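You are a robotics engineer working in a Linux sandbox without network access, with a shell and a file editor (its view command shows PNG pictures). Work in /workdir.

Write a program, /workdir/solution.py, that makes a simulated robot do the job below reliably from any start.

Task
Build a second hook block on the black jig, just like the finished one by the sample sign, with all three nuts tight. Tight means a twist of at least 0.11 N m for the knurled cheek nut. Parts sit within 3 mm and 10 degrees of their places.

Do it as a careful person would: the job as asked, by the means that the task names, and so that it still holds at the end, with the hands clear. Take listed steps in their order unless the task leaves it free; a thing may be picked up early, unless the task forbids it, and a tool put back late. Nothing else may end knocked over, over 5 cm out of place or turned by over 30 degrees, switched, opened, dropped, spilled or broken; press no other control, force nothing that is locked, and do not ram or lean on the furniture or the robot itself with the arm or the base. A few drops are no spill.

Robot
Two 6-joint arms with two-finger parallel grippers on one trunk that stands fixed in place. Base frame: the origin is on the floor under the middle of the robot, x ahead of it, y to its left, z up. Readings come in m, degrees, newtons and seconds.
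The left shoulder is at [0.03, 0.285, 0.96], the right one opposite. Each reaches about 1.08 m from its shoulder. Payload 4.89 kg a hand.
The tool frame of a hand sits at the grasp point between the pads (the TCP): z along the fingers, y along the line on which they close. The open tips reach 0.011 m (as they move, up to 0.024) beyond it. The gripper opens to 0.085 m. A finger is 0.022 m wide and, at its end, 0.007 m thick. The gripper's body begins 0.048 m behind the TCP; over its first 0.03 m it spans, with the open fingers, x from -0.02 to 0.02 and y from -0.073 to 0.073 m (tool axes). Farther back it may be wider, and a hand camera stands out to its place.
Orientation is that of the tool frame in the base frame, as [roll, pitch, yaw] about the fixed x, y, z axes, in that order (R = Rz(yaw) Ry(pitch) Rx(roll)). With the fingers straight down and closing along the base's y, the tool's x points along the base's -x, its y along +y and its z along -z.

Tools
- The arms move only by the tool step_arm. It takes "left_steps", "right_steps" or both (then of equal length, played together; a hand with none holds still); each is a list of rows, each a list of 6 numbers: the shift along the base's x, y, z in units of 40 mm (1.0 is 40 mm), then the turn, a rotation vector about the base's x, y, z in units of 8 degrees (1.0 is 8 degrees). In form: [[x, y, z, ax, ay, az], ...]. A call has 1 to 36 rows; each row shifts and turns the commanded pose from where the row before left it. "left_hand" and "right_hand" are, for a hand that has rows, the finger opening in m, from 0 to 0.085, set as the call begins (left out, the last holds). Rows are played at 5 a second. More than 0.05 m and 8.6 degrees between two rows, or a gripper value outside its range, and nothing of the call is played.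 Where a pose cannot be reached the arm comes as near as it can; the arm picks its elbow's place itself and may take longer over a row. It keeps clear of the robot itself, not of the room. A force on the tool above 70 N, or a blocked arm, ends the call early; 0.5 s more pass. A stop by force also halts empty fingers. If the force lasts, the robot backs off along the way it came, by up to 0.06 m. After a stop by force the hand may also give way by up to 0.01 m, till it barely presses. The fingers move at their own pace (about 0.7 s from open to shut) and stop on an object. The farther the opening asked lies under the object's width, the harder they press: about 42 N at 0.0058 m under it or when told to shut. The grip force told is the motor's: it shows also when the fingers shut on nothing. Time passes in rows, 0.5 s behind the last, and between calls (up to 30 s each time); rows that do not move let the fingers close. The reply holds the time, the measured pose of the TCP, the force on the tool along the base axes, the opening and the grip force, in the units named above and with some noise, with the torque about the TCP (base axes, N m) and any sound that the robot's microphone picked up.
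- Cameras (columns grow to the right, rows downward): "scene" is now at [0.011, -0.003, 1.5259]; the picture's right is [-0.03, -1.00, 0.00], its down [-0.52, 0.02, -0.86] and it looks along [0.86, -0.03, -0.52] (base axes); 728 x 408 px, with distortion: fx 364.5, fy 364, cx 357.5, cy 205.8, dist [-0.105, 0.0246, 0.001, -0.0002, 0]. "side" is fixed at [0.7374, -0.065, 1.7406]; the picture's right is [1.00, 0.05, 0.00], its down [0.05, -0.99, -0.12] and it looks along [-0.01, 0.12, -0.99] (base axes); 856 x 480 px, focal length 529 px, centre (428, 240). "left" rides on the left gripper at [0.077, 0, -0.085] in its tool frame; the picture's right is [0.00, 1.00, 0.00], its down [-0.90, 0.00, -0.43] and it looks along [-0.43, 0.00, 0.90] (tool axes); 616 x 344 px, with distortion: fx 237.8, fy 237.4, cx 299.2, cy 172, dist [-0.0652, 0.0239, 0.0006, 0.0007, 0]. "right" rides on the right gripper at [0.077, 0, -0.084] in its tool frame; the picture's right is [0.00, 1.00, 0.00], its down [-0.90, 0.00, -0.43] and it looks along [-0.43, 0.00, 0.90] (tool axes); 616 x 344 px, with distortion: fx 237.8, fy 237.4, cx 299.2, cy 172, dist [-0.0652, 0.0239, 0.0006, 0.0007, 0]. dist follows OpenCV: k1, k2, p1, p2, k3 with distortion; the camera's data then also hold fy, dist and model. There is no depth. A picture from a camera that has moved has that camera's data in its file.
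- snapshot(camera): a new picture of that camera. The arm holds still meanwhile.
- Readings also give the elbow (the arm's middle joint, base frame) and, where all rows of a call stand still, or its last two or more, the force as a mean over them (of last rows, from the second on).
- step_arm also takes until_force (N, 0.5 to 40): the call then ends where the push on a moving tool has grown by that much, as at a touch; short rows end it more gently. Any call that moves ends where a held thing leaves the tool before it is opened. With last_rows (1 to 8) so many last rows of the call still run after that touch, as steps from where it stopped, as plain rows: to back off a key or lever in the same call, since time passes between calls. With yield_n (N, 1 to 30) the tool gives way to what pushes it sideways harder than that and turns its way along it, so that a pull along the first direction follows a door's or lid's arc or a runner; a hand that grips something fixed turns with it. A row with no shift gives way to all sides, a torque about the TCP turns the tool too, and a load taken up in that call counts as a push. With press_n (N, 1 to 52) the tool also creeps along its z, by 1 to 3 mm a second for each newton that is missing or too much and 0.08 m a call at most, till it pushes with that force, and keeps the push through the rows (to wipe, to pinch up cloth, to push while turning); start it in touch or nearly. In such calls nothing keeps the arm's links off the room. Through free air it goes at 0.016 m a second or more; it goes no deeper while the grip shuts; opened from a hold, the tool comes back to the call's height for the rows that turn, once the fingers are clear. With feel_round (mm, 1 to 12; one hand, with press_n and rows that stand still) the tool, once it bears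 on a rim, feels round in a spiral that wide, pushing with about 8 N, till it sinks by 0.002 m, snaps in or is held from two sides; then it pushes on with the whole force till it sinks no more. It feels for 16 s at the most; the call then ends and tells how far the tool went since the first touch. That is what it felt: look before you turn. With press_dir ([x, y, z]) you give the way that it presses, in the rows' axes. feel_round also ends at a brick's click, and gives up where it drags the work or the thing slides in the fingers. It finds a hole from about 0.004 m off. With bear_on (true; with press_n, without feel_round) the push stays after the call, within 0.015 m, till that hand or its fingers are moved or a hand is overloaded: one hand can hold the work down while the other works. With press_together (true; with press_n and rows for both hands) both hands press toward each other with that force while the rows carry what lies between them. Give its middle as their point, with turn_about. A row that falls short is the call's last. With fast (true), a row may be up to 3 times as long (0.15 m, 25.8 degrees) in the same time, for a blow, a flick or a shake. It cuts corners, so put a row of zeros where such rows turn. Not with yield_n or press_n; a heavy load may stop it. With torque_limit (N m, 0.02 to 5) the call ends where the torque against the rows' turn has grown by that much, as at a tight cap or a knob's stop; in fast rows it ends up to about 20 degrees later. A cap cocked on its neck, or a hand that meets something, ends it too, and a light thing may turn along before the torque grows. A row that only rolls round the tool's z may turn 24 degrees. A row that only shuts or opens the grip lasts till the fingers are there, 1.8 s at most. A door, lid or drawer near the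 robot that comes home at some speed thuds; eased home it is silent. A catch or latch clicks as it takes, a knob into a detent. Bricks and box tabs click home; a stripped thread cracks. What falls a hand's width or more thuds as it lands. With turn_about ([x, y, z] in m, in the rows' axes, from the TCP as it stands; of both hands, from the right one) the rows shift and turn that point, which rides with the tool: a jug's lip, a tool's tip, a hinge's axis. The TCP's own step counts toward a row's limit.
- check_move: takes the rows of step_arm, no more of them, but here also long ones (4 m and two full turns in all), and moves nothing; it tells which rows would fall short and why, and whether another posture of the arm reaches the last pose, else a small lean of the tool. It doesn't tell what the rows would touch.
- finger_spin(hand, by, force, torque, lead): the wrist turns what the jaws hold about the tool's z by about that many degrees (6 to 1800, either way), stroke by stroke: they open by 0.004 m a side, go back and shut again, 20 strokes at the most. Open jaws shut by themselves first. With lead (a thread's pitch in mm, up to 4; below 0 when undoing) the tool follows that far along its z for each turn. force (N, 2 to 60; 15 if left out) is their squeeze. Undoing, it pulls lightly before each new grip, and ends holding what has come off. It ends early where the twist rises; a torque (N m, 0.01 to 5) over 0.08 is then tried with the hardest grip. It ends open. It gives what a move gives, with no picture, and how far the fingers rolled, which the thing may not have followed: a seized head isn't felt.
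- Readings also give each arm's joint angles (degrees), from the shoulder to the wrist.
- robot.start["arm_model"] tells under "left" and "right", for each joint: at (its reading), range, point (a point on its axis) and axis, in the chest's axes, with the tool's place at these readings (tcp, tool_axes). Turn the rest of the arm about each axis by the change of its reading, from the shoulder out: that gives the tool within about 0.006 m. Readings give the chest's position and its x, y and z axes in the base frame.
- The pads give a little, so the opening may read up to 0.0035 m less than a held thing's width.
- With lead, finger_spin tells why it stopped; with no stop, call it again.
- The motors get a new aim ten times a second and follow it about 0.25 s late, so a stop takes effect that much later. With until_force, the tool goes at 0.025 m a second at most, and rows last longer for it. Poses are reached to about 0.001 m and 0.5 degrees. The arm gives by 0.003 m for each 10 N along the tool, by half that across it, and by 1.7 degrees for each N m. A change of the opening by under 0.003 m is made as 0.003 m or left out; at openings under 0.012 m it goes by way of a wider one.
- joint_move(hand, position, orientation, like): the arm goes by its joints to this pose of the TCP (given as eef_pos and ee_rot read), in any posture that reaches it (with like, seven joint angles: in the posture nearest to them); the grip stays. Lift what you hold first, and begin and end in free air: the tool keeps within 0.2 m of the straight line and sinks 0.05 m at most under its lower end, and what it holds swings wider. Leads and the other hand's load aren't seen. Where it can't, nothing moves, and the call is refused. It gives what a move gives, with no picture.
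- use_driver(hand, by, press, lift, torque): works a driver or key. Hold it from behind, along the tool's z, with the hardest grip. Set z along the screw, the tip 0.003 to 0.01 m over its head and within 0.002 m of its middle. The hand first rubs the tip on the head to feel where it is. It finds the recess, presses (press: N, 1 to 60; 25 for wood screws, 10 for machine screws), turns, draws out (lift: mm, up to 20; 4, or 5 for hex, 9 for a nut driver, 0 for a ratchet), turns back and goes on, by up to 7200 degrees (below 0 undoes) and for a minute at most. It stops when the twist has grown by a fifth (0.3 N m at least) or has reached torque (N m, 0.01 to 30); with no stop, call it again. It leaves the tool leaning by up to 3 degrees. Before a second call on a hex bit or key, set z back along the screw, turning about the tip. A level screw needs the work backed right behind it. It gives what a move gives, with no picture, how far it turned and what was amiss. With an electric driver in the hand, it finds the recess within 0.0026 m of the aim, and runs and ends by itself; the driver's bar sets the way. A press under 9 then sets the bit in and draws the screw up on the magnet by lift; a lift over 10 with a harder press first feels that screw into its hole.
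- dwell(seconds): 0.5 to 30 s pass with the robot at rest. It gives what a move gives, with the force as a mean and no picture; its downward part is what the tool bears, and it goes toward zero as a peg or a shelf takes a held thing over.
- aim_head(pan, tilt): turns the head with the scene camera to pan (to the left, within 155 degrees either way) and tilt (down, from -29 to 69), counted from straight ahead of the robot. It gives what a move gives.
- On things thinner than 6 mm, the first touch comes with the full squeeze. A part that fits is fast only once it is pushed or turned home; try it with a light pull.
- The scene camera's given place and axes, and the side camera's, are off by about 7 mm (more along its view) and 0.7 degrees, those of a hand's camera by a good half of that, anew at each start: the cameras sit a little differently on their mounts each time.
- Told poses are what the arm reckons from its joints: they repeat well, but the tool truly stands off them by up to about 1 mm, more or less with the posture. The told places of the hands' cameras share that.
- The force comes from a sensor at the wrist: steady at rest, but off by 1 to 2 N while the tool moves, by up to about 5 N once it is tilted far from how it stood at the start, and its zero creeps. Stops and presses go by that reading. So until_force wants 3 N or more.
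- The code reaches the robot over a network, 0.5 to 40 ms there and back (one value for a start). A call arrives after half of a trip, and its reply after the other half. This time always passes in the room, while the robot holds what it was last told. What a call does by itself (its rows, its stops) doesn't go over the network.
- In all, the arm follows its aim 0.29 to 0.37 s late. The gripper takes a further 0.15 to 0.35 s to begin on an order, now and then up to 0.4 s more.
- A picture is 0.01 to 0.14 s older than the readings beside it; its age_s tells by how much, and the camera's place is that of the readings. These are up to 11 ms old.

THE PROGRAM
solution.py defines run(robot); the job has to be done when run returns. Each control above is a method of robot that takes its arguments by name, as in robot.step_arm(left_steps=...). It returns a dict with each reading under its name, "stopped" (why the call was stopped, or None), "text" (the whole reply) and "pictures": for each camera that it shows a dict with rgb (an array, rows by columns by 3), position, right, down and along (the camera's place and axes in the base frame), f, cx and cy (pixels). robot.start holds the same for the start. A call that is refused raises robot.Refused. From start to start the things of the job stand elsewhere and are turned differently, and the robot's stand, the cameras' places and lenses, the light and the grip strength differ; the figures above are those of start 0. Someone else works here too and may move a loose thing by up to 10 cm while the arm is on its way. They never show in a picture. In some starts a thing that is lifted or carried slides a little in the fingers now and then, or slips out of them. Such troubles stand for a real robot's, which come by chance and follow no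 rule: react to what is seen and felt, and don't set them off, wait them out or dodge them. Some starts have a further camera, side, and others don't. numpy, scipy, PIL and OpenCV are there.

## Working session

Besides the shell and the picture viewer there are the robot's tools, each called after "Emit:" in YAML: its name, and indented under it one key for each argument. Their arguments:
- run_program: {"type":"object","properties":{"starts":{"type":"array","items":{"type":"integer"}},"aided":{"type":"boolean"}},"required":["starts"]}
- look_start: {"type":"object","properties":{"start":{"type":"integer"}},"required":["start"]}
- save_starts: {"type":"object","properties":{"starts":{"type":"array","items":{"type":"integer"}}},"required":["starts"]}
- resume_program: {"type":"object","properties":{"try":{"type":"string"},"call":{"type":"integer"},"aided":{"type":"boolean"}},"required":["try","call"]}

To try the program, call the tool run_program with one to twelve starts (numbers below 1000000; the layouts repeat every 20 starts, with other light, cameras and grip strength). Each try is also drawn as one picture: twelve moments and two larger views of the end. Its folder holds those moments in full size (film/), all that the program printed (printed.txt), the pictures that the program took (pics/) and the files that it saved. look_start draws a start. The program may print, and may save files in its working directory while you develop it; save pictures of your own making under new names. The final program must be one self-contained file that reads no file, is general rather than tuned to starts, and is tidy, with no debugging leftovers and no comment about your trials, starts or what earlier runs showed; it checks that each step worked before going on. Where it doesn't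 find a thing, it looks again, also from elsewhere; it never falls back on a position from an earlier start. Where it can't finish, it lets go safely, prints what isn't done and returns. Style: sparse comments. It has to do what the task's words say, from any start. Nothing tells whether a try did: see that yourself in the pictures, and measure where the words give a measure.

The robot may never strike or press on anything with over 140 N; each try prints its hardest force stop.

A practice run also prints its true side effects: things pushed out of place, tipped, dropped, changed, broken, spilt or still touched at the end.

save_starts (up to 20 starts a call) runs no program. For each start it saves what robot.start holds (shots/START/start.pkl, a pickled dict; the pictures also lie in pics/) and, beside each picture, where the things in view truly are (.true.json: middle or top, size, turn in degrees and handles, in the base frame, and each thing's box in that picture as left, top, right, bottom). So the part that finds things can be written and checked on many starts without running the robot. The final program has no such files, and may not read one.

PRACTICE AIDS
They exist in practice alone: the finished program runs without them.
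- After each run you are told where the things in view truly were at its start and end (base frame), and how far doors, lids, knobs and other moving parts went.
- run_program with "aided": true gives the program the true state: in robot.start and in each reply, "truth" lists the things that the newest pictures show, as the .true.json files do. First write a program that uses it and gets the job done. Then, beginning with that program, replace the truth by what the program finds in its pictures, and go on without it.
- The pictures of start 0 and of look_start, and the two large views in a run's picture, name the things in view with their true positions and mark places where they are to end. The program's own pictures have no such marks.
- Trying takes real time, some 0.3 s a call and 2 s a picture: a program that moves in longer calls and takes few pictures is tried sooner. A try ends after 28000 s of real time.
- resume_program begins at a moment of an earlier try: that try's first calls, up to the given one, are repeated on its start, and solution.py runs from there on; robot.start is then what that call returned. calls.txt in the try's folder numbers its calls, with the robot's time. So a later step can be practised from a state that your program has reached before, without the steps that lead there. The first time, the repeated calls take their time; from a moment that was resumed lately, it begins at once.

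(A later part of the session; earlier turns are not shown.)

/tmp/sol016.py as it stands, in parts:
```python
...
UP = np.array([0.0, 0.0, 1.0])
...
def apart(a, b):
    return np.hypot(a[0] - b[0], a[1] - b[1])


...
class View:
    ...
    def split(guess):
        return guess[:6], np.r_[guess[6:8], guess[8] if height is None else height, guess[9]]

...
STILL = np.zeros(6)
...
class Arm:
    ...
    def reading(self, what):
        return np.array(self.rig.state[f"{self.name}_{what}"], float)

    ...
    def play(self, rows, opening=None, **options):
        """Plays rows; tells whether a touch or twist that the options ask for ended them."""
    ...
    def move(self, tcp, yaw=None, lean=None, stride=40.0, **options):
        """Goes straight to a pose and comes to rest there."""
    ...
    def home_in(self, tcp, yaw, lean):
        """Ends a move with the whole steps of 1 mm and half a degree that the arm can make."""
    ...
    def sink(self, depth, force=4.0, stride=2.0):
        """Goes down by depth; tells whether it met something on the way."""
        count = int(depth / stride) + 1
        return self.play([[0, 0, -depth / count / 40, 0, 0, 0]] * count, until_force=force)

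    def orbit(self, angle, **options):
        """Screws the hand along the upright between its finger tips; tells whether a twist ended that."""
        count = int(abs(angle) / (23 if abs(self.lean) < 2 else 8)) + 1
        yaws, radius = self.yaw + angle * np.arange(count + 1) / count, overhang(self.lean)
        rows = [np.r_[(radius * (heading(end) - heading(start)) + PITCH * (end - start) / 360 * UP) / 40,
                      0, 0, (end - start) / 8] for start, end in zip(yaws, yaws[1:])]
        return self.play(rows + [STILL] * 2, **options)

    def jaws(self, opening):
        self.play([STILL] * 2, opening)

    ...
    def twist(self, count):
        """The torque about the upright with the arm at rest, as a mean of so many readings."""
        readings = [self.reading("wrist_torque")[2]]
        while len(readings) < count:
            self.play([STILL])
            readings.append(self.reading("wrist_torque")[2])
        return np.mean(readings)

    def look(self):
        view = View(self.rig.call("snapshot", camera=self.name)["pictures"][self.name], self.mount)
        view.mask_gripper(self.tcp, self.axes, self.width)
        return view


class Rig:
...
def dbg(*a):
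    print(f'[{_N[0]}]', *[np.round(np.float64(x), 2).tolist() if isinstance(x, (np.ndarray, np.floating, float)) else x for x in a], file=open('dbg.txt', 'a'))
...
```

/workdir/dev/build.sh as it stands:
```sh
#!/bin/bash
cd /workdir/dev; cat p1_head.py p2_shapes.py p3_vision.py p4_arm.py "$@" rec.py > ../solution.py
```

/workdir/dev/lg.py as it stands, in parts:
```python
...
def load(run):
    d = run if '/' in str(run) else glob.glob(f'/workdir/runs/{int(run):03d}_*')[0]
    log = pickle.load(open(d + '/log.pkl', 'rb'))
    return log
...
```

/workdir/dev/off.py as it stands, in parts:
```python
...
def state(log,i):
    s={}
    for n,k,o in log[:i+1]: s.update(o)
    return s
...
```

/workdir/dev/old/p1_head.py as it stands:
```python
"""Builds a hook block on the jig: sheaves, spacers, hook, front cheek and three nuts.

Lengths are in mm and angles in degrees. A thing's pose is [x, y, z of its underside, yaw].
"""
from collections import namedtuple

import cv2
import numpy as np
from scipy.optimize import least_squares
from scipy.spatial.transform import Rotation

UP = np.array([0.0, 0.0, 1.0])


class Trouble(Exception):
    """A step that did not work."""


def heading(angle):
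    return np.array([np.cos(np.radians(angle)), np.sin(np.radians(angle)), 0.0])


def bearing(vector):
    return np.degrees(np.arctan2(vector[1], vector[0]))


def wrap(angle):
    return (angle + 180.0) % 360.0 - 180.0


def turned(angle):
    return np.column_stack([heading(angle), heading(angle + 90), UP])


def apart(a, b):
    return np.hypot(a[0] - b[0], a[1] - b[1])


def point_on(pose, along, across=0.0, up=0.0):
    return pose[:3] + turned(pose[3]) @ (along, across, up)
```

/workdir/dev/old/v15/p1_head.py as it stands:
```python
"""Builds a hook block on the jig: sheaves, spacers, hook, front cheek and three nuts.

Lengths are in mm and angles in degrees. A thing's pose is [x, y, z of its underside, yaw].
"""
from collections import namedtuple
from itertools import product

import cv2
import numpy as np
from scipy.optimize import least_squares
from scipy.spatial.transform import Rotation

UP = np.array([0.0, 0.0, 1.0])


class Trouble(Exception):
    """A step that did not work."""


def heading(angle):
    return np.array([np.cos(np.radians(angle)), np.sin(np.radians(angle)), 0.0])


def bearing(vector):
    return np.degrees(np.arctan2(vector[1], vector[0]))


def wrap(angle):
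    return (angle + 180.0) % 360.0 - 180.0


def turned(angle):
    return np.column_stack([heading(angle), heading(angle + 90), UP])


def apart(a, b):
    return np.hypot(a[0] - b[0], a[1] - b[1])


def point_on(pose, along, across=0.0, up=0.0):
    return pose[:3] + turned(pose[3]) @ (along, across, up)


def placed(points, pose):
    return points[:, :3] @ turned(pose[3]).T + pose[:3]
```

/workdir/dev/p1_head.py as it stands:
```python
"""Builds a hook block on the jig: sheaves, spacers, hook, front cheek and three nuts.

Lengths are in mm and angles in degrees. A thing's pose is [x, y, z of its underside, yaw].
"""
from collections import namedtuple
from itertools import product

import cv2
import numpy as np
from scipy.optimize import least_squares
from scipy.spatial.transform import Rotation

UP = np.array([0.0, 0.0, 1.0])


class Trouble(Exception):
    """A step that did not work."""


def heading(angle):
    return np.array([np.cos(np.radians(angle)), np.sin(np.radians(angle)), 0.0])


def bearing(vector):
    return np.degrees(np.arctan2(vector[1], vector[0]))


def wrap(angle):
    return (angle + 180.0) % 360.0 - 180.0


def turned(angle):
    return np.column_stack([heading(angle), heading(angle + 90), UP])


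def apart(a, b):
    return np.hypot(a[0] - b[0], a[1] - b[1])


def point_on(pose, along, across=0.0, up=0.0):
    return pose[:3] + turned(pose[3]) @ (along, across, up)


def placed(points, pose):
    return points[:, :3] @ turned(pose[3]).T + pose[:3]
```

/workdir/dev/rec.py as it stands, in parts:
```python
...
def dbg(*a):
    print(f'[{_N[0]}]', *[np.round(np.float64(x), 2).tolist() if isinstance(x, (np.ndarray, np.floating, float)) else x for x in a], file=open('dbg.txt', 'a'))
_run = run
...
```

Emit:
resume_program:
  try: "016_start44"
  call: 304
  aided: true

```text
start 44: the program ran to its end; ended at 677 s after 111 calls; force stops 0; side effects: none; picture: runs/017_start44/film.png
truly, at the start (base frame, m): small cream sheave middle [0.646, 0.134, 0.772], turned -58.0 degrees; large teal sheave middle [0.811, 0.083, 0.772], turned 150.0 degrees; hook spacer middle [0.769, 0.009, 0.764], turned 123.0 degrees; red hook middle [0.841, 0.189, 0.764], turned -101.0 degrees; hook spacer middle [0.866, 0.132, 0.764], turned 5.0 degrees; front cheek middle [0.63, 0.028, 0.77], turned -134.0 degrees; knurled cheek nut middle [0.542, -0.06, 0.765], turned -112.0 degrees; knurled cheek nut middle [0.437, -0.082, 0.765], turned 133.0 degrees; knurled cheek nut middle [0.393, -0.208, 0.765], turned -141.0 degrees; broken mainspring middle [0.639, -0.254, 0.764], turned -135.0 degrees; sample sign middle [0.545, -0.269, 0.773], turned -135.0 degrees; finished hook block middle [0.492, -0.222, 0.779], turned -135.0 degrees; zero button middle [0.746, -0.244, 0.783], slid to -0.0 (shut 0.0, open 0.003); kitchen scale tare button middle [0.526, -0.37, 0.779], slid to -0.0 (shut 0.0, open 0.002); hand tachometer middle [0.763, -0.233, 0.772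], turned 33.0 degrees; kitchen scale middle [0.626, -0.392, 0.769], turned -135.0 degrees
truly, at the end (base frame, m): small cream sheave middle [0.717, -0.034, 0.788], turned -44.0 degrees; large teal sheave middle [0.684, -0.066, 0.788], turned 179.0 degrees; hook spacer middle [0.646, -0.104, 0.78], turned 121.0 degrees; red hook middle [0.631, -0.119, 0.788], turned -134.0 degrees; hook spacer middle [0.646, -0.105, 0.796], turned 51.0 degrees; front cheek middle [0.683, -0.068, 0.801], turned -135.0 degrees; knurled cheek nut middle [0.684, -0.066, 0.808], turned -108.0 degrees; knurled cheek nut middle [0.437, -0.082, 0.765], turned 133.0 degrees; knurled cheek nut middle [0.646, -0.104, 0.807], turned 96.0 degrees; pinned back cheek middle [0.683, -0.068, 0.793], turned -135.0 degrees; iron assembly jig middle [0.682, -0.068, 0.769], turned -135.0 degrees; cheek rest middle [0.627, 0.025, 0.764], turned -134.0 degrees; broken mainspring middle [0.639, -0.254, 0.764], turned -135.0 degrees; zero button middle [0.746, -0.244, 0.783], slid to -0.0 (shut 0.0, open 0.003); hand tachometer middle [0.763, -0.233, 0.772], turned 33.0 degrees; finished hook block middle [0.492, -0.222, 0.779], turned -135.0 degrees
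truly, parts that move: zero button slides from 0 (shut) to 3 (open) mm: -0 at the start, -0 to -0 on the way, -0 at the end; kitchen scale tare button slides from 0 (shut) to 2 (open) mm: -0 at the start, -0 to -0 on the way, -0 at the end; tachometer spindle turns from 0 (shut) to 360 (open) degrees: -0 at the start, -0 to -0 on the way, -0 at the end
cpu 0.9
```

```bash
cd /workdir; sed -E "s/, /,/g; s/'front',//; s/'knurl',//" runs/017_start44/dbg.txt | cut -c1-150
```

```text
[2] begin [645.9,-104.5,827.6] 36.3 20.0 [0.6,1.4,3.0] 0.02 [(0.801,-135.0,1),(0.808,62.0,0)]
[5] open [645.9,-104.1,828.1] 356.4 28.0 [0.2,0.9,-0.5] 0.0 
[8] shut [645.8,-104.3,828.1] 356.4 20.0 [0.4,1.2,-0.5] 0.0 [(0.801,-135.0,1),(0.808,63.0,0)]
[11] step [645.8,-104.4,828.0] 336.3 20.0 [-0.1,0.8,-0.8] 0.0 [(0.801,-135.0,1),(0.808,43.0,0)]
[14] step [645.8,-104.5,828.0] 316.5 20.0 [-0.1,1.3,-0.1] 0.0 [(0.801,-135.0,1),(0.808,23.0,0)]
[17] step [645.6,-104.6,827.9] 296.5 20.0 [-0.1,1.0,-0.3] 0.0 [(0.801,-135.0,1),(0.808,3.0,0)]
[20] step [645.4,-104.6,827.9] 276.7 20.0 [0.2,1.0,-0.4] 0.0 [(0.801,-135.0,1),(0.808,-17.0,0)]
[23] step [645.6,-105.0,827.7] 256.7 20.0 [-0.5,1.0,-0.2] 0.0 [(0.801,-135.0,1),(0.808,-37.0,0)]
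[26] step [645.6,-104.9,828.0] 236.6 20.0 [0.7,1.6,-0.1] 0.02 [(0.802,-135.0,1),(0.808,-57.0,0)]
[29] step [645.7,-105.1,827.9] 216.5 20.0 [-2.2,0.5,0.1] 0.03 [(0.802,-135.0,2),(0.808,-77.0,0)]
[32] step [645.5,-105.0,827.9] 196.6 20.0 [0.6,1.4,-0.1] -0.0 [(0.802,-135.0,1),(0.808,-97.0,0)]
[35] step [645.6,-104.9,827.9] 176.3 20.0 [-2.4,1.5,-0.1] 0.02 [(0.802,-135.0,2),(0.808,-117.0,0)]
[38] step [645.6,-104.8,827.9] 156.5 20.0 [0.8,1.0,-0.2] -0.0 [(0.802,-135.0,2),(0.808,-137.0,0)]
[41] step [645.6,-104.6,828.4] 136.5 20.0 [0.1,1.6,0.1] 0.01 [(0.802,-135.0,2),(0.809,-157.0,1)]
[44] step [645.9,-104.3,828.6] 116.7 20.0 [-1.7,2.5,-0.2] 0.0 [(0.802,-135.0,1),(0.809,-177.0,1)]
[47] step [645.9,-104.3,828.9] 96.6 20.0 [0.5,1.4,-0.3] 0.0 [(0.802,-135.0,1),(0.809,163.0,1)]
[50] step [645.9,-104.3,828.6] 76.5 20.0 [0.4,1.8,-0.7] 0.0 [(0.802,-135.0,1),(0.809,143.0,1)]
[53] step [645.8,-104.3,828.3] 56.4 20.0 [0.1,1.3,-0.6] 0.02 [(0.802,-135.0,1),(0.808,123.0,1)]
[56] step [645.7,-104.1,828.8] 36.6 20.0 [0.0,1.2,-0.7] 0.08 [(0.802,-136.0,1),(0.809,104.0,1)]
[59] open [645.8,-104.5,829.3] 356.4 28.0 [0.1,1.4,-0.1] 0.0 
[62] shut [645.8,-104.5,829.3] 356.4 20.0 [0.0,1.2,0.0] 0.0 [(0.801,-135.0,0),(0.807,104.0,0)]
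[65] step [645.6,-104.2,829.2] 336.6 19.6 [0.1,1.7,0.3] 0.06 [(0.801,-136.0,0),(0.807,101.0,0)]
[68] step [645.5,-104.3,829.2] 316.6 20.0 [-0.4,0.1,-0.7] 0.08 [(0.801,-136.0,0),(0.807,98.0,0)]
[71] step [645.7,-104.9,829.5] 296.4 20.0 [-2.2,-0.6,-0.5] 0.08 [(0.802,-136.0,0),(0.808,97.0,0)]
[74] step [645.2,-105.3,829.3] 276.6 20.0 [-3.7,-0.4,0.7] 0.1 [(0.801,-136.0,0),(0.807,97.0,0)]
[77] step [645.3,-104.6,829.3] 256.4 20.0 [-2.7,1.5,0.1] 0.12 [(0.802,-136.0,0),(0.808,97.0,0)]
[80] step [645.6,-104.1,829.4] 236.9 20.0 [-1.2,1.6,-0.4] 0.08 [(0.801,-135.0,0),(0.807,97.0,0)]
[83] step [645.5,-103.9,829.4] 216.6 19.6 [-0.6,2.3,0.3] 0.11 [(0.801,-136.0,0),(0.807,97.0,0)]
[86] step [646.0,-104.5,829.4] 196.4 19.6 [0.2,2.0,-0.4] 0.08 [(0.801,-135.0,0),(0.807,97.0,0)]
[89] step [645.9,-104.3,829.4] 176.8 19.6 [0.0,2.3,-0.4] 0.08 [(0.801,-136.0,0),(0.807,97.0,0)]
[92] step [645.8,-104.1,829.4] 156.6 19.6 [0.1,0.9,-0.3] 0.04 [(0.801,-136.0,0),(0.807,96.0,0)]
[95] step [645.7,-104.4,829.3] 136.7 20.0 [-0.3,0.5,-0.1] 0.06 [(0.801,-136.0,0),(0.807,96.0,0)]
[98] step [645.3,-104.6,829.6] 116.6 20.0 [-0.7,0.9,0.1] 0.07 [(0.801,-136.0,0),(0.807,96.0,0)]
[101] step [645.2,-105.4,829.3] 96.5 20.0 [-3.6,-2.0,0.9] 0.1 [(0.801,-136.0,0),(0.807,96.0,0)]
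[104] step [644.7,-104.6,829.3] 76.8 20.0 [-2.6,1.2,0.0] 0.13 [(0.801,-136.0,0),(0.807,96.0,0)]
[107] step [646.1,-104.1,829.6] 56.7 20.0 [-1.4,1.9,-0.2] 0.1 [(0.801,-135.0,0),(0.807,97.0,0)]
[110] step [646.0,-104.0,829.5] 36.8 19.6 [-0.7,1.9,-0.4] 0.12 [(0.801,-135.0,0),(0.807,96.0,0)]
```

```bash
cd /workdir; python3 - <<'E'
import sys; sys.path.insert(0,'dev')
from off import *
for r in ('013_start3','014_start3','011_start3','016_start40','016_start42','016_start43','016_start44','016_start47','016_start53','016_start58','016_start41'):
    log=load('runs/'+r); out=[]
    for n,k,o in log[1:]:
        for a in ('left','right'):
            if a+'_hand' in k and o[a+'_grip_force']>3:
                e=(a[0],round(1000*k[a+'_hand']),round(o[a+'_grip_force']))
                if not out or out[-1][:2]!=e[:2] or abs(out[-1][2]-e[2])>1: out.append(e)
    print(r[4:],' '.join('%s%d:%d'%e for e in out)[:330])
E
```

```text
start3 r17:19 r12:25
start3 r0:25
start3 r22:24 l42:24 l8:19 r9:21 l8:17 r27:24 r12:24
start40 l22:43 l42:43 r8:27 r10:32 r8:32 r27:43 r12:44
start42 l22:29 l42:26 l8:26 l10:24 l8:22 r27:32 l12:30 l12:23 l12:32 r12:33 r12:24 r12:29 r12:32 l12:26 l12:33 l12:25
start43 r22:27 l42:27 l8:22 r10:19 l8:19 r27:27 r12:28
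start44 l22:19 l42:19 r8:16 l10:18 l8:16 r27:18 l12:18 r12:19
start47 l22:20 l42:20 l8:16 l10:14 l8:14 l27:21 l12:21 r12:20 l12:21
start53 l22:18 l42:19 l8:16 l10:20 l8:18 l27:19 l12:19
start58 l22:26 l42:27 r42:27 r8:29 r10:29 l8:30 r27:30 r12:26 r12:30 r12:27 r12:30 r12:27
start41 l22:25 l42:24 l8:18 l10:18
```

```bash
cd /workdir/dev; cat > ex5.py <<'E'
def run(robot):
    rig = Rig(robot); arm = rig.right
    tcp = arm.tcp.copy(); first = arm.yaw
    def show(tag, look=True):
        t = arm.twist(2); f = arm.reading('wrist_force'); n = ''
        if look:
            arm.look()
            n = [(x['centre'][2], x['yaw'], x.get('tilt')) for x in rig.state['truth'] if x['name'] in ('knurled cheek nut', 'front cheek') and apart(1000*np.array(x['centre']), tcp) < (20 if 'nut' in x['name'] else 100)]
        dbg(tag, round(arm.tcp[2], 1), round(arm.yaw - first), round(float(arm.reading('grip_force'))), f, round(t, 3), n)
    show('begin')
    for k in range(26):
        arm.orbit(-12); show('step')
    arm.jaws(28); arm.orbit(first - arm.yaw); arm.home_in(tcp, first, 0); show('open'); arm.jaws(12)
    for k in range(10):
        arm.orbit(-12); show('step')
    arm.jaws(28); arm.move(arm.tcp + 16 * UP); arm.orbit(first - arm.yaw); arm.jaws(12)
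    arm.home_in(tcp + 11 * UP, first, 0); show('over')
    arm.sink(10, 4, 1); show('touch')
    for force in (25, 40):
        for k in range(5):
            arm.play([[0, 0, 0, 0, 0, -4 / 8]] * 2 + [STILL] * 2, press_n=force); show('press')
    arm.move(arm.tcp + 20 * UP); show('off')
E
./build.sh ex5.py
```

```text
(no output)
```

Emit:
resume_program:
  try: "016_start42"
  call: 343
  aided: true

```text
start 42: the program ran to its end; ended at 796 s after 157 calls; force stops 0; side effects: hb nut0 is still touched; picture: runs/018_start42/film.png
truly, at the start (base frame, m): small cream sheave middle [0.864, 0.047, 0.772], turned -130.0 degrees; large teal sheave middle [0.93, 0.08, 0.772], turned -91.0 degrees; hook spacer middle [0.95, 0.184, 0.764], turned 36.0 degrees; red hook middle [0.873, 0.143, 0.764], turned -19.0 degrees; hook spacer middle [0.94, 0.24, 0.764], turned -100.0 degrees; front cheek middle [0.743, 0.079, 0.77], turned -114.0 degrees; knurled cheek nut middle [0.646, -0.015, 0.765], turned 73.0 degrees; knurled cheek nut middle [0.676, -0.151, 0.765], turned -152.0 degrees; knurled cheek nut middle [0.55, -0.063, 0.765], turned -163.0 degrees; finished hook block middle [0.563, -0.222, 0.779], turned -135.0 degrees; sample sign middle [0.615, -0.269, 0.773], turned -135.0 degrees; kitchen scale tare button middle [0.597, -0.37, 0.779], slid to -0.0 (shut 0.0, open 0.002); broken mainspring middle [0.709, -0.254, 0.764], turned -135.0 degrees; kitchen scale middle [0.697, -0.392, 0.769], turned -135.0 degrees; zero button middle [0.817, -0.244, 0.783], slid to -0.0 (shut 0.0, open 0.003); pinned back cheek middle [0.752, -0.068, 0.793], turned -135.0 degrees
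truly, at the end (base frame, m): small cream sheave middle [0.787, -0.034, 0.788], turned -116.0 degrees; large teal sheave middle [0.754, -0.065, 0.788], turned -62.0 degrees; hook spacer middle [0.716, -0.103, 0.796], turned 79.0 degrees; red hook middle [0.7, -0.118, 0.788], turned -136.0 degrees; hook spacer middle [0.715, -0.104, 0.78], turned -102.0 degrees; front cheek middle [0.753, -0.067, 0.801], turned -136.0 degrees; knurled cheek nut middle [0.716, -0.103, 0.807], turned 14.0 degrees; knurled cheek nut middle [0.676, -0.151, 0.765], turned -152.0 degrees; knurled cheek nut middle [0.754, -0.066, 0.808], turned -164.0 degrees; pinned back cheek middle [0.753, -0.067, 0.793], turned -136.0 degrees; iron assembly jig middle [0.752, -0.068, 0.769], turned -135.0 degrees; broken mainspring middle [0.709, -0.254, 0.764], turned -135.0 degrees; zero button middle [0.817, -0.244, 0.783], slid to -0.0 (shut 0.0, open 0.003); finished hook block middle [0.563, -0.222, 0.779], turned -135.0 degrees; hand tachometer middle [0.834, -0.233, 0.772], turned 33.0 degrees; cheek rest middle [0.741, 0.075, 0.764], turned -114.0 degrees
truly, parts that move: kitchen scale tare button slides from 0 (shut) to 2 (open) mm: -0 at the start, -0 to -0 on the way, -0 at the end; zero button slides from 0 (shut) to 3 (open) mm: -0 at the start, -0 to -0 on the way, -0 at the end; tachometer spindle turns from 0 (shut) to 360 (open) degrees: -0 at the start, -0 to -0 on the way, -0 at the end; tachometer pointer turns from 0 (shut) to 270 (open) degrees: 0 at the start, 0 to 0 on the way, 0 at the end
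Traceback (most recent call last):
  File "solution.py", line 608, in run
    _run(r)
    ~~~~^^^
  File "solution.py", line 584, in run
    arm.move(arm.tcp + 20 * UP); show('off')
    ~~~~~~~~^^^^^^^^^^^^^^^^^^^
  File "solution.py", line 507, in move
    raise Trouble("the arm fell short")
<run_path>.Trouble: the arm fell short

cpu 1.2
```

```bash
cd /workdir; sed -E "s/, /,/g" runs/018_start42/dbg.txt | cut -c1-150
```

```text
[2] begin 827.9 0 32 [1.4,0.2,-0.1] 0.01 [(0.801,-136.0,0),(0.807,161.0,0)]
[5] step 827.9 -12 33 [-0.6,-0.5,-0.5] 0.03 [(0.801,-136.0,0),(0.807,149.0,0)]
[8] step 827.8 -24 33 [-0.5,0.2,0.0] 0.04 [(0.801,-136.0,0),(0.807,137.0,0)]
[11] step 827.8 -36 33 [-0.6,0.4,-0.1] 0.04 [(0.801,-136.0,0),(0.807,125.0,0)]
[14] step 827.8 -48 32 [-0.5,-0.4,0.0] 0.04 [(0.801,-136.0,0),(0.807,113.0,0)]
[17] step 827.8 -60 33 [-1.2,-0.3,0.1] 0.05 [(0.801,-136.0,0),(0.807,101.0,0)]
[20] step 827.7 -72 32 [-1.0,-0.3,-0.1] 0.06 [(0.801,-136.0,0),(0.807,89.0,0)]
[23] step 827.7 -84 33 [-0.5,0.2,0.5] 0.05 [(0.801,-136.0,0),(0.807,77.0,0)]
[26] step 827.7 -96 33 [-0.8,0.2,-0.6] 0.06 [(0.801,-136.0,0),(0.807,66.0,0)]
[29] step 827.7 -108 33 [-1.0,0.7,0.3] 0.1 [(0.801,-136.0,0),(0.807,56.0,0)]
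[32] step 827.7 -120 33 [-0.9,0.7,-0.1] 0.1 [(0.801,-136.0,0),(0.807,47.0,0)]
[35] step 827.6 -132 32 [-0.6,0.2,-0.1] 0.1 [(0.801,-136.0,0),(0.807,37.0,0)]
[38] step 827.6 -144 33 [-0.9,0.0,-0.1] 0.1 [(0.801,-136.0,0),(0.807,37.0,0)]
[41] step 827.6 -156 33 [-0.9,0.0,-0.1] 0.13 [(0.801,-136.0,0),(0.807,33.0,0)]
[44] step 827.6 -168 33 [-0.7,0.3,0.1] 0.15 [(0.801,-136.0,0),(0.807,27.0,0)]
[47] step 827.5 -180 33 [-1.0,0.2,-0.1] 0.09 [(0.801,-136.0,0),(0.807,27.0,0)]
[50] step 827.5 -192 33 [-0.7,0.6,0.2] 0.14 [(0.801,-136.0,0),(0.807,27.0,0)]
[53] step 827.4 -204 32 [-0.4,0.3,0.0] 0.13 [(0.801,-136.0,0),(0.807,26.0,0)]
[56] step 827.4 -216 32 [-0.6,0.3,0.2] 0.13 [(0.801,-136.0,0),(0.807,26.0,0)]
[59] step 827.4 -228 33 [-0.5,0.7,0.0] 0.1 [(0.801,-136.0,0),(0.807,25.0,0)]
[62] step 827.4 -240 32 [-0.8,0.5,0.3] 0.12 [(0.801,-136.0,0),(0.807,25.0,0)]
[65] step 827.5 -252 33 [-0.7,0.0,-0.1] 0.16 [(0.801,-136.0,0),(0.807,25.0,0)]
[68] step 827.4 -264 33 [-0.3,0.4,0.0] 0.12 [(0.801,-136.0,0),(0.807,24.0,0)]
[71] step 827.4 -276 33 [-1.0,-0.3,-0.1] 0.1 [(0.801,-136.0,0),(0.807,24.0,0)]
[74] step 827.4 -288 33 [-0.6,-0.1,0.2] 0.12 [(0.801,-136.0,0),(0.807,24.0,0)]
[77] step 827.4 -300 32 [-0.4,0.0,0.0] 0.16 [(0.801,-136.0,0),(0.807,23.0,0)]
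[80] step 827.4 -312 33 [-0.3,-0.2,-0.1] 0.12 [(0.801,-136.0,0),(0.807,23.0,0)]
[84] open 827.8 0 0 [-0.8,0.4,0.4] 0.02 [(0.801,-136.0,0),(0.807,23.0,0)]
[88] step 827.8 -12 33 [-1.1,0.0,-0.3] 0.12 [(0.801,-136.0,0),(0.807,23.0,0)]
[91] step 827.8 -24 33 [-1.3,-0.1,-0.2] 0.1 [(0.801,-136.0,0),(0.807,22.0,0)]
[94] step 827.8 -36 33 [-0.6,-0.4,0.3] 0.16 [(0.801,-136.0,0),(0.807,22.0,0)]
[97] step 827.7 -48 34 [-1.5,0.4,0.1] 0.1 [(0.801,-136.0,0),(0.807,22.0,0)]
[100] step 827.7 -60 33 [-0.7,0.3,0.4] 0.14 [(0.801,-136.0,0),(0.807,21.0,0)]
[103] step 827.7 -72 32 [-1.1,0.5,-0.5] 0.12 [(0.801,-136.0,0),(0.807,21.0,0)]
[106] step 827.6 -84 33 [-1.0,0.9,0.4] 0.14 [(0.801,-136.0,0),(0.807,21.0,0)]
[109] step 827.6 -96 33 [-0.6,0.3,0.2] 0.1 [(0.801,-136.0,0),(0.807,21.0,0)]
[112] step 827.6 -108 33 [-0.8,0.2,0.1] 0.12 [(0.801,-136.0,0),(0.807,20.0,0)]
[115] step 827.5 -120 32 [-0.4,0.1,-0.5] 0.16 [(0.801,-136.0,0),(0.807,20.0,0)]
[123] over 839.1 0 0 [-1.0,0.2,-0.5] 0.01 [(0.801,-136.0,0),(0.807,20.0,0)]
[126] touch 835.8 0 0 [-0.7,0.3,0.5] 0.01 [(0.801,-136.0,0),(0.807,20.0,0)]
[129] press 835.5 -8 1 [-3.3,-1.0,23.9] 0.11 [(0.801,-136.0,0),(0.807,20.0,0)]
[132] press 835.6 -16 0 [-1.3,-1.9,25.2] 0.17 [(0.801,-136.0,0),(0.807,19.0,0)]
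[135] press 835.6 -24 1 [0.2,-3.5,25.2] 0.19 [(0.801,-136.0,0),(0.807,19.0,0)]
[138] press 835.6 -32 1 [1.2,-4.3,24.6] 0.2 [(0.801,-136.0,0),(0.807,18.0,0)]
[141] press 835.4 -40 1 [1.0,-6.9,25.3] 0.2 [(0.801,-136.0,0),(0.807,18.0,0)]
[144] press 835.7 -48 3 [0.0,-10.1,40.6] 0.32 [(0.801,-136.0,0),(0.807,18.0,0)]
[147] press 835.5 -56 3 [0.3,-9.7,38.8] 0.28 [(0.801,-136.0,0),(0.807,17.0,0)]
[150] press 835.6 -63 4 [-0.5,-13.0,41.4] 0.34 [(0.801,-136.0,0),(0.807,17.0,0)]
[153] press 835.7 -71 3 [-1.4,-16.8,39.9] 0.38 [(0.801,-136.0,0),(0.807,15.0,0)]
[156] press 835.6 -79 3 [-3.5,-16.2,38.6] 0.38 [(0.801,-136.0,0),(0.807,14.0,0)]
```

```bash
cd /workdir; python3 - <<'E'
import sys; sys.path.insert(0,'dev')
from off import *
log=load('runs/018_start42'); print({l[:60] for n,k,o in log[1:] for l in o['text'].split('\n') if not re.match(r'left|right|time|chest|head|taken',l)})
E
head -22 runs/016_start40/dbg.txt | cut -c1-130 | sed 's/, /,/g'; echo; grep -vE "\] (seen [fhsntc]|cal|jig|over)" runs/016_start41/dbg.txt | sed -E 's/, /,/g; s/np.float64//; s/ eye.*//' | cut -c1-150 | head -75
```

```text
{'stopped in row 7 (right hand): the force on the tool changed'}
[3] find_jig [900.2,-72.33,750.0,272.0] 0.54 [900.2,-72.33,750.0,270.0] 0.52
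[5] cal [903.2,-88.33,760.0,272.0] 0.32 [900.28,-87.34,763.98,272.3] 0.32
[7] cal [882.2,-66.33,760.0,269.0] 0.3 [881.18,-67.69,762.35,269.7] 0.42
[9] cal [900.2,-67.33,740.0,269.0] 0.34 [900.32,-65.01,741.18,270.01] 0.32
[11] cal [898.2,-48.33,740.0,268.0] 0.33 [897.21,-48.6,742.51,269.45] 0.3
[13] cal [901.2,-81.33,740.0,269.0] 0.35 [900.77,-80.21,741.95,269.87] 0.37
[13] !!! TROUBLE the jig is not where it was seen [834.5,-34.4,830.0] 85.3
[16] find_jig [900.2,-72.3,750.0,272.0] 0.53 [900.2,-72.3,750.0,270.0] 0.51
[18] cal [902.2,-87.3,760.0,272.0] 0.32 [899.96,-86.58,764.02,272.38] 0.32
[20] cal [884.2,-70.3,745.0,269.0] 0.3 [882.47,-68.85,750.84,269.78] 0.32
[22] cal [901.2,-67.3,740.0,269.0] 0.34 [900.34,-64.85,741.56,270.05] 0.3
[24] cal [898.2,-48.3,740.0,268.0] 0.34 [896.64,-48.85,743.52,269.63] 0.32
[26] cal [902.2,-65.3,740.0,269.0] 0.33 [899.53,-63.52,744.44,269.92] 0.34
[26] !!! TROUBLE the jig is not where it was seen [835.2,-34.3,829.7] 85.3
[29] find_jig [880.5,-72.49,775.0,268.0] 0.54 [880.5,-71.29,775.0,270.0] 0.62
[31] cal [874.5,-67.29,780.0,270.0] 0.73 [875.86,-67.53,778.03,269.76] 0.8
[33] cal [876.5,-63.29,780.0,270.0] 0.69 [877.43,-64.62,777.77,269.44] 0.76
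[35] cal [875.5,-68.29,780.0,270.0] 0.66 [876.12,-68.12,778.98,269.79] 0.8
[37] cal [879.5,-70.29,780.0,270.0] 0.81 [879.71,-70.09,778.65,269.84] 0.83
[39] cal [875.5,-67.29,780.0,270.0] 0.66 [876.26,-68.07,779.03,269.81] 0.79
[39] seen mount left [1.52,0.72,3.65,-0.04,0.32,-0.11] [879.55,-66.5,775.76,269.92]
[42] cal [878.55,-63.5,775.76,269.92] 0.76 [877.93,-63.31,777.21,269.97] 0.85

[3] find_jig [937.6,-20.59,775.0,268.0] 0.53 [937.6,-21.79,775.0,269.0] 0.52
[13] seen mount left [0.64,-0.96,11.9,0.11,0.25,-0.27] [930.2,-16.78,774.75,269.97]
[24] seen mount right [3.38,0.01,8.48,-0.45,-0.49,-0.05] [930.86,-15.81,775.02,270.05]
[44] mount left [0.74,-0.22,10.82,0.16,0.22,-0.27] [930.07,-16.74,776.1,269.99] at [790.86,-25.94,759.02,0.0]
[49] mount right [3.14,2.74,4.08,-0.3,-0.39,-0.08] [930.59,-15.75,780.23,270.01] at [850.92,-85.89,760.1,0.0]
[50] === plan cream sheave 20.86 left ((180.0),16) -30.0
[53] found cream sheave 0.61 [802.02,266.06,760.1,0.0] 0.56
[57] close [-0.79,-0.08,0.22] 0.67
[58] touch 759.93 760.1
[61] gripped 30.0 24.8 top [7.79,-0.44,27.21] held [6.72,-0.03,27.51] 0.0 0.68
[64] held 30.0 [0.03,-0.49,0.0] 0.0 0.74
[68] sunk 0.1 [0.27,0.36,-0.18] [-0.4,0.0,1.3]
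[72] seated? cream sheave 0 [0.5,0.33,0.0,0.0] 0.87 True
[72] === plan teal sheave 24.02 left ((165.0),16) -30.0
[74] found teal sheave 0.15 [942.47,244.53,760.1,0.0] 0.18
[74] !!! TROUBLE the teal sheave is not where it was seen [988.0,236.4,848.8] 64.7
[95] === plan teal sheave 27.09 left ((180.0),24) -45.0
[97] found teal sheave 0.91 [884.1,279.17,760.1,0.0] 0.88
[100] close [-1.09,0.08,0.48] 0.77
[101] touch 759.74 760.1
[104] gripped 50.1 24.1 top [9.31,-0.44,24.21] held [7.77,-0.01,24.89] 0.0 0.67
[107] held 50.1 [-0.51,0.01,0.24] 0.0 0.49
[110] sunk 0.2 [0.03,0.09,-0.24] [-0.6,-1.0,3.0]
[114] seated? teal sheave 0 [0.5,-0.52,0.0,0.0] 0.83 True
[114] === plan lower spacer 21.32 right ((195.0),8) 0.0
[117] found spacer 0.93 [764.36,67.07,764.23,0.0] 0.95
[120] close [0.21,0.08,-0.03] 0.84
[121] touch 759.86 764.23
[121] !!! TROUBLE the bench was not felt where it was seen [764.9,66.7,785.0] 30.4
[142] === plan lower spacer 25.23 right ((285.0),8) -90.0
[145] found spacer 0.97 [764.87,67.14,764.23,0.0] 0.96
[148] close [0.22,0.19,-0.03] 0.69
[149] touch 759.73 764.23
[149] !!! TROUBLE the bench was not felt where it was seen [765.1,67.5,784.9] 30.0
[170] === plan lower spacer 37.14 left ((165.0),24) -30.0
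[172] found spacer 0.9 [881.91,146.29,760.1,0.0] 0.82
[176] close [-0.28,0.1,0.13] 0.86
[177] touch 759.33 760.1
[180] gripped 16.0 17.8 top [10.27,0.92,25.1] held [9.5,-0.19,25.44] 0.0 0.83
[183] held 16.0 [-0.47,0.02,0.22] 0.0 0.87
[186] sunk 0.09 [-0.02,-0.13,-0.09] [-1.2,-0.6,2.1]
[190] seated? lower spacer 0 [0.0,-0.76,0.0,0.0] 0.51 True
[207] === plan hook 44.96 left ((111.7732160103474),-32) 178.42
[210] found hook 0.72 [768.31,179.55,760.1,91.26] 0.73
[213] close [-0.19,-0.2,-0.12] 0.74
[214] touch 759.66 760.1
[217] gripped 17.9 18.0 top [-9.76,0.74,25.5] held [-9.51,-0.3,25.66] -1.67 0.68
[219] !!! TROUBLE the arm fell short [790.7,152.2,848.9] 17.9
[246] === plan hook 45.18 left ((110.67358457714248),-32) 179.72
[248] found hook 0.73 [767.73,179.77,760.1,89.74] 0.73
[252] close [-0.0,-0.08,-0.0] 0.72
[253] touch 759.33 760.1
[256] gripped 17.9 18.4 top [-9.97,0.58,25.59] held [-9.87,0.0,25.65] -0.81 0.67
[258] !!! TROUBLE the arm fell short [790.2,152.3,851.8] 17.9
[288] seated? hook 0 [-0.01,0.07,0.0,-4.21] 0.33 False
[290] seated? hook 60 [0.1,0.38,0.0,-0.01] 0.35 False
[292] seated? hook -60 [0.45,0.12,0.0,-29.14] 0.31 False
[292] !!! TROUBLE the hook was not found [906.4,-124.5,854.8] 84.8
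[312] === plan hook 45.19 left ((288.8860221547535),32) 181.45
[314] found hook 0.83 [766.84,179.44,760.1,87.7] 0.68
[317] close [-0.77,-0.36,0.48] 0.61
[318] touch 759.68 760.1
[321] gripped 17.9 16.6 top [10.81,-0.16,25.55] held [9.57,0.27,26.32] -2.62 0.55
[324] held 17.9 [-0.67,-0.48,0.42] 0.95 0.87
[327] sunk 10.6 [-4.94,0.15,-9.41] [-2.7,1.9,0.5]
[329] sunk 10.52 [-5.08,0.11,-9.22] [-1.4,0.2,1.0]
[333] sunk 11.49 [-6.01,0.25,-9.78] [-3.3,2.3,0.9]
[338] sunk 11.32 [-5.42,0.74,-9.97] [-2.7,-1.2,0.9]
[343] sunk 11.02 [-5.22,-0.97,-9.74] [-1.0,-0.5,1.9]
[347] sunk 11.02 [-4.56,0.32,-10.15] [-2.7,-1.0,1.7]
[352] sunk 11.19 [-7.47,0.67,-8.53] [-3.3,2.2,1.0]
[357] sunk 7.72 [-3.14,1.05,-7.15] [-2.3,-0.5,-0.3]
[362] sunk 3.79 [-1.33,-0.8,-3.62] [-2.4,-0.4,2.7]
[365] seated? hook 0 [-0.32,-1.0,0.0,9.78] 0.41 True
[365] === plan upper spacer 54.64 right ((195.0),8) 0.0
```

```bash
cd /workdir; ls dev runs | head -80; wc -l dev/p*.py; cat dev/build.sh
```

```text
dev:
base.py
build.sh
cfg.py
ex1.py
ex2.py
ex3.py
ex4.py
ex5.py
geo.py
lg.py
mont.py
off.py
old
p1_head.py
p2_shapes.py
p3_vision.py
p4_arm.py
p5_plan.py
p6_job.py
rec.py

runs:
002_start2
003_start2
004_start2
005_start2
006_start2
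007_start2
008_start2
009_start2
010_start2
011_start13
011_start18
011_start3
011_start30
011_start4
011_start5
011_start7
011_start9
012_start3
013_start3
014_start3
015_start20
015_start21
015_start26
015_start28
015_start31
015_start32
016_start40
016_start41
016_start42
016_start43
016_start44
016_start47
016_start53
016_start58
017_start44
018_start42
   47 dev/p1_head.py
  103 dev/p2_shapes.py
  237 dev/p3_vision.py
  175 dev/p4_arm.py
   96 dev/p5_plan.py
  585 dev/p6_job.py
 1243 total
#!/bin/bash
cd /workdir/dev; cat p1_head.py p2_shapes.py p3_vision.py p4_arm.py "$@" rec.py > ../solution.py
```

```bash
cd /workdir; cat dev/p1_head.py dev/p2_shapes.py
```

```text
"""Builds a hook block on the jig: sheaves, spacers, hook, front cheek and three nuts.

Lengths are in mm and angles in degrees. A thing's pose is [x, y, z of its underside, yaw].
"""
from collections import namedtuple
from itertools import product

import cv2
import numpy as np
from scipy.optimize import least_squares
from scipy.spatial.transform import Rotation

UP = np.array([0.0, 0.0, 1.0])


class Trouble(Exception):
    """A step that did not work."""


def heading(angle):
    return np.array([np.cos(np.radians(angle)), np.sin(np.radians(angle)), 0.0])


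def bearing(vector):
    return np.degrees(np.arctan2(vector[1], vector[0]))


def wrap(angle):
    return (angle + 180.0) % 360.0 - 180.0


def turned(angle):
    return np.column_stack([heading(angle), heading(angle + 90), UP])


def apart(a, b):
    return np.hypot(a[0] - b[0], a[1] - b[1])


def point_on(pose, along, across=0.0, up=0.0):
    return pose[:3] + turned(pose[3]) @ (along, across, up)


def placed(points, pose):
    return points[:, :3] @ turned(pose[3]).T + pose[:3]


# ---------------------------------------------------------------- shapes

# A row of lines is an edge point, its direction (the solid lies to its left) and the depth
# of the wall under it. A row of drums is an upright cylinder: x, y, radius, foot, top.
Shape = namedtuple("Shape", "lines drums")

HOOK_PIN, MIDDLE_PIN, WIDE_PIN = 52.0, -2.0, -48.0
PINS = (HOOK_PIN, MIDDLE_PIN, WIDE_PIN)
JIG_HEIGHT = 16.0  # from the bench to the back cheek's face, where the jig's pose is taken
PIN_TIP, STACK, PLATE, REST_HEIGHT = 36.0, 24.0, 2.0, 9.0
BOWL = 36.0  # from the hook's eye to the middle of its bowl
PITCH = 0.8


def arc(x, y, z, radius, start=0.0, end=360.0, wall=0.0, gap=1.5):
    count = max(8, int(np.radians(abs(end - start)) * radius / gap))
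    a = np.radians(start + (np.arange(count) + 0.5) / count * (end - start))
    way, one = np.sign(end - start), np.ones(count)
    return np.column_stack([x + radius * np.cos(a), y + radius * np.sin(a), z * one,
                            -way * np.sin(a), way * np.cos(a), 0 * one, wall * one])


def line(start, end, wall=0.0, gap=2.5):
    start, run = np.array(start, float), np.subtract(end, start)
    count = max(3, int(np.linalg.norm(run) / gap))
    points = start + (np.arange(count)[:, None] + 0.5) / count * run
    return np.column_stack([points, np.tile([*(run / np.linalg.norm(run)), wall], (count, 1))])


def shape(lines, drums=()):
    return Shape(np.vstack(lines), np.array(drums, float).reshape(-1, 5))


def joined(*shapes):
    return shape([s.lines for s in shapes], np.vstack([s.drums for s in shapes]))


def shifted(model, along, up):
    return shape([model.lines + (along, 0, up, 0, 0, 0, 0)], model.drums + (along, 0, 0, up, up))


def cheek_lines(z):
    lines = [arc(WIDE_PIN, 0, z, 18.9, 88, 272), arc(HOOK_PIN, 0, z, 14.9, -88, 88),
             line((-47, -18.9, z), (52, -14.9, z)), line((52, 14.9, z), (-47, 18.9, z))]
    return lines + [arc(x, y, z, 2.0) for x in (-25, 19, 32) for y in (-9, 9)]


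def sheave(radius):
    return shape([arc(0, 0, 24, 4.4, gap=1), arc(0, 0, 24, 7.8), arc(0, 0, 15.3, radius)],
                 [(0, 0, 8, 15.3, 24), (0, 0, radius, 8.7, 15.3)])


SPACER_SHAPE = shape([arc(0, 0, 8, 4.4, gap=1), arc(0, 0, 8, 7.7, wall=7.5)], [(0, 0, 7.7, 0, 8)])
NUT_SHAPE = shape([arc(0, 0, 10, 2.7, gap=0.6), arc(0, 0, 10, 9.5, wall=9)], [(0, 0, 9.5, 0, 10)])
BOWL_SHAPE = shape([arc(BOWL, 0, 8, 14.9, -160, 88, 8), line((37, 10.3, 8), (42.9, 4, 8), 8, 1.5),
                    arc(BOWL, 0, 8, 7.9, 30, -175, 8)])
HOOK_SHAPE = shape([arc(0, 0, 8, 4.4, gap=1), arc(0, 0, 8, 9, 30, 330, 8), BOWL_SHAPE.lines,
                    line((9, -4, 8), (21, -4, 8), 8, 1.5), line((23, 4, 8), (9, 4, 8), 8, 1.5)])
CHEEK_SHAPE = shape(cheek_lines(PLATE) + [arc(x, 0, PLATE, 2.8) for x in PINS])
SAMPLE_SHAPE = shape(cheek_lines(28) + [arc(x, 0, 38, 9.5) for x in PINS])
THREADS = shape([np.zeros((0, 7))], [(x, 0, 2.5, STACK + PLATE, PIN_TIP - 0.6) for x in PINS])
BACK_CHEEK = joined(shape(cheek_lines(0), [(x, 0, 4, 0, 21) for x in PINS]), THREADS)
CLOSED_BLOCK = joined(shape(cheek_lines(STACK + PLATE)), THREADS)
PEGS = ((-71, 0), (71, 0), (-48, 22.7), (-48, -22.7), (44, 19.1), (44, -19.1))
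BASE = shape([arc(x, y, 1.8, 2.8) for x, y in PEGS]
             + [line((-76, -32, -3), (76, -32, -3), 13), line((80, -28, -3), (80, 28, -3), 13),
                line((76, 32, -3), (-76, 32, -3), 13), line((-80, 28, -3), (-80, -28, -3), 13)])
JIG = joined(BASE, BACK_CHEEK)

# width: where the fingers take it. grip: the finger tips' height over its underside.
# blocks: the room it takes (middle along its axis, half length, half width, radius added, height).
# face: points of its own colour. tint: bounds on log(red / green) and log(blue / green) there.
Kind = namedtuple("Kind", "name shape is_round width grip blocks face tint")

TEAL = Kind("teal sheave", sheave(25), True, 50, 2.5, [(0, 0, 0, 25, 16), (0, 0, 0, 8, 24)],
            arc(0, 0, 15.3, 19), ((-4, -0.5), (-0.1, 0.5)))
CREAM = Kind("cream sheave", sheave(15), True, 30, 2.5, [(0, 0, 0, 15, 16), (0, 0, 0, 8, 24)],
             arc(0, 0, 15.3, 12), ((-0.1, -0.5), (0.28, 0.05)))
SPACER = Kind("spacer", SPACER_SHAPE, True, 16, 1.0, [(0, 0, 0, 8, 8)],
              arc(0, 0, 8, 6), ((-0.15, -0.33), (0.2, 0.2)))
HOOK = Kind("hook", HOOK_SHAPE, False, 18, 1.0, [(12, 12, 0, 9, 8), (BOWL, 0, 0, 15, 8)],
            arc(BOWL, 0, 8, 11.4, -160, 40), ((0.4, -1), (4, 0.6)))
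CHEEK = Kind("front cheek", CHEEK_SHAPE, False, 35, -4.5, [(0, 49, 0, 19, PLATE)],
             line((-40, 0, PLATE), (40, 0, PLATE)), ((-0.05, 0.02), (0.8, 1)))
NUT = Kind("nut", NUT_SHAPE, True, 20, 1.0, [(0, 0, 0, 10, 10)],
           arc(0, 0, 10, 6.2), ((-0.05, -1.6), (0.45, -0.25)))
SAMPLE = Kind("sample", SAMPLE_SHAPE, False, 35, 0,
              [(0, 49, 0, 19, 40), (MIDDLE_PIN, 0, 0, 25, 18), (HOOK_PIN + BOWL, 0, 0, 15, 18)],
              line((-35, 0, 28), (-15, 0, 28)), CHEEK.tint)
PARTS = CHEEK, TEAL, HOOK, CREAM, SPACER, NUT

JIG_BLOCKS = [(0, 80, 32, 0, -2)] + [(x, 0, 0, 4, PIN_TIP) for x in PINS]
REST_BLOCKS = [(-40, 5, 22, 0, 0), (46, 5, 22, 0, 0), (3, 43, 5, 0, 0)]

# The build: what goes where along the jig, and at which height over the back cheek.
Seat = namedtuple("Seat", "name kind along height")
SEATS = [Seat("cream sheave", CREAM, WIDE_PIN, 0), Seat("teal sheave", TEAL, MIDDLE_PIN, 0),
         Seat("lower spacer", SPACER, HOOK_PIN, 0), Seat("hook", HOOK, HOOK_PIN, 8),
         Seat("upper spacer", SPACER, HOOK_PIN, 16), Seat("front cheek", CHEEK, 0, STACK),
         Seat("middle nut", NUT, MIDDLE_PIN, STACK + PLATE),
         Seat("hook end nut", NUT, HOOK_PIN, STACK + PLATE),
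         Seat("wide end nut", NUT, WIDE_PIN, STACK + PLATE)]
HOOK_SEAT = SEATS[3]
```

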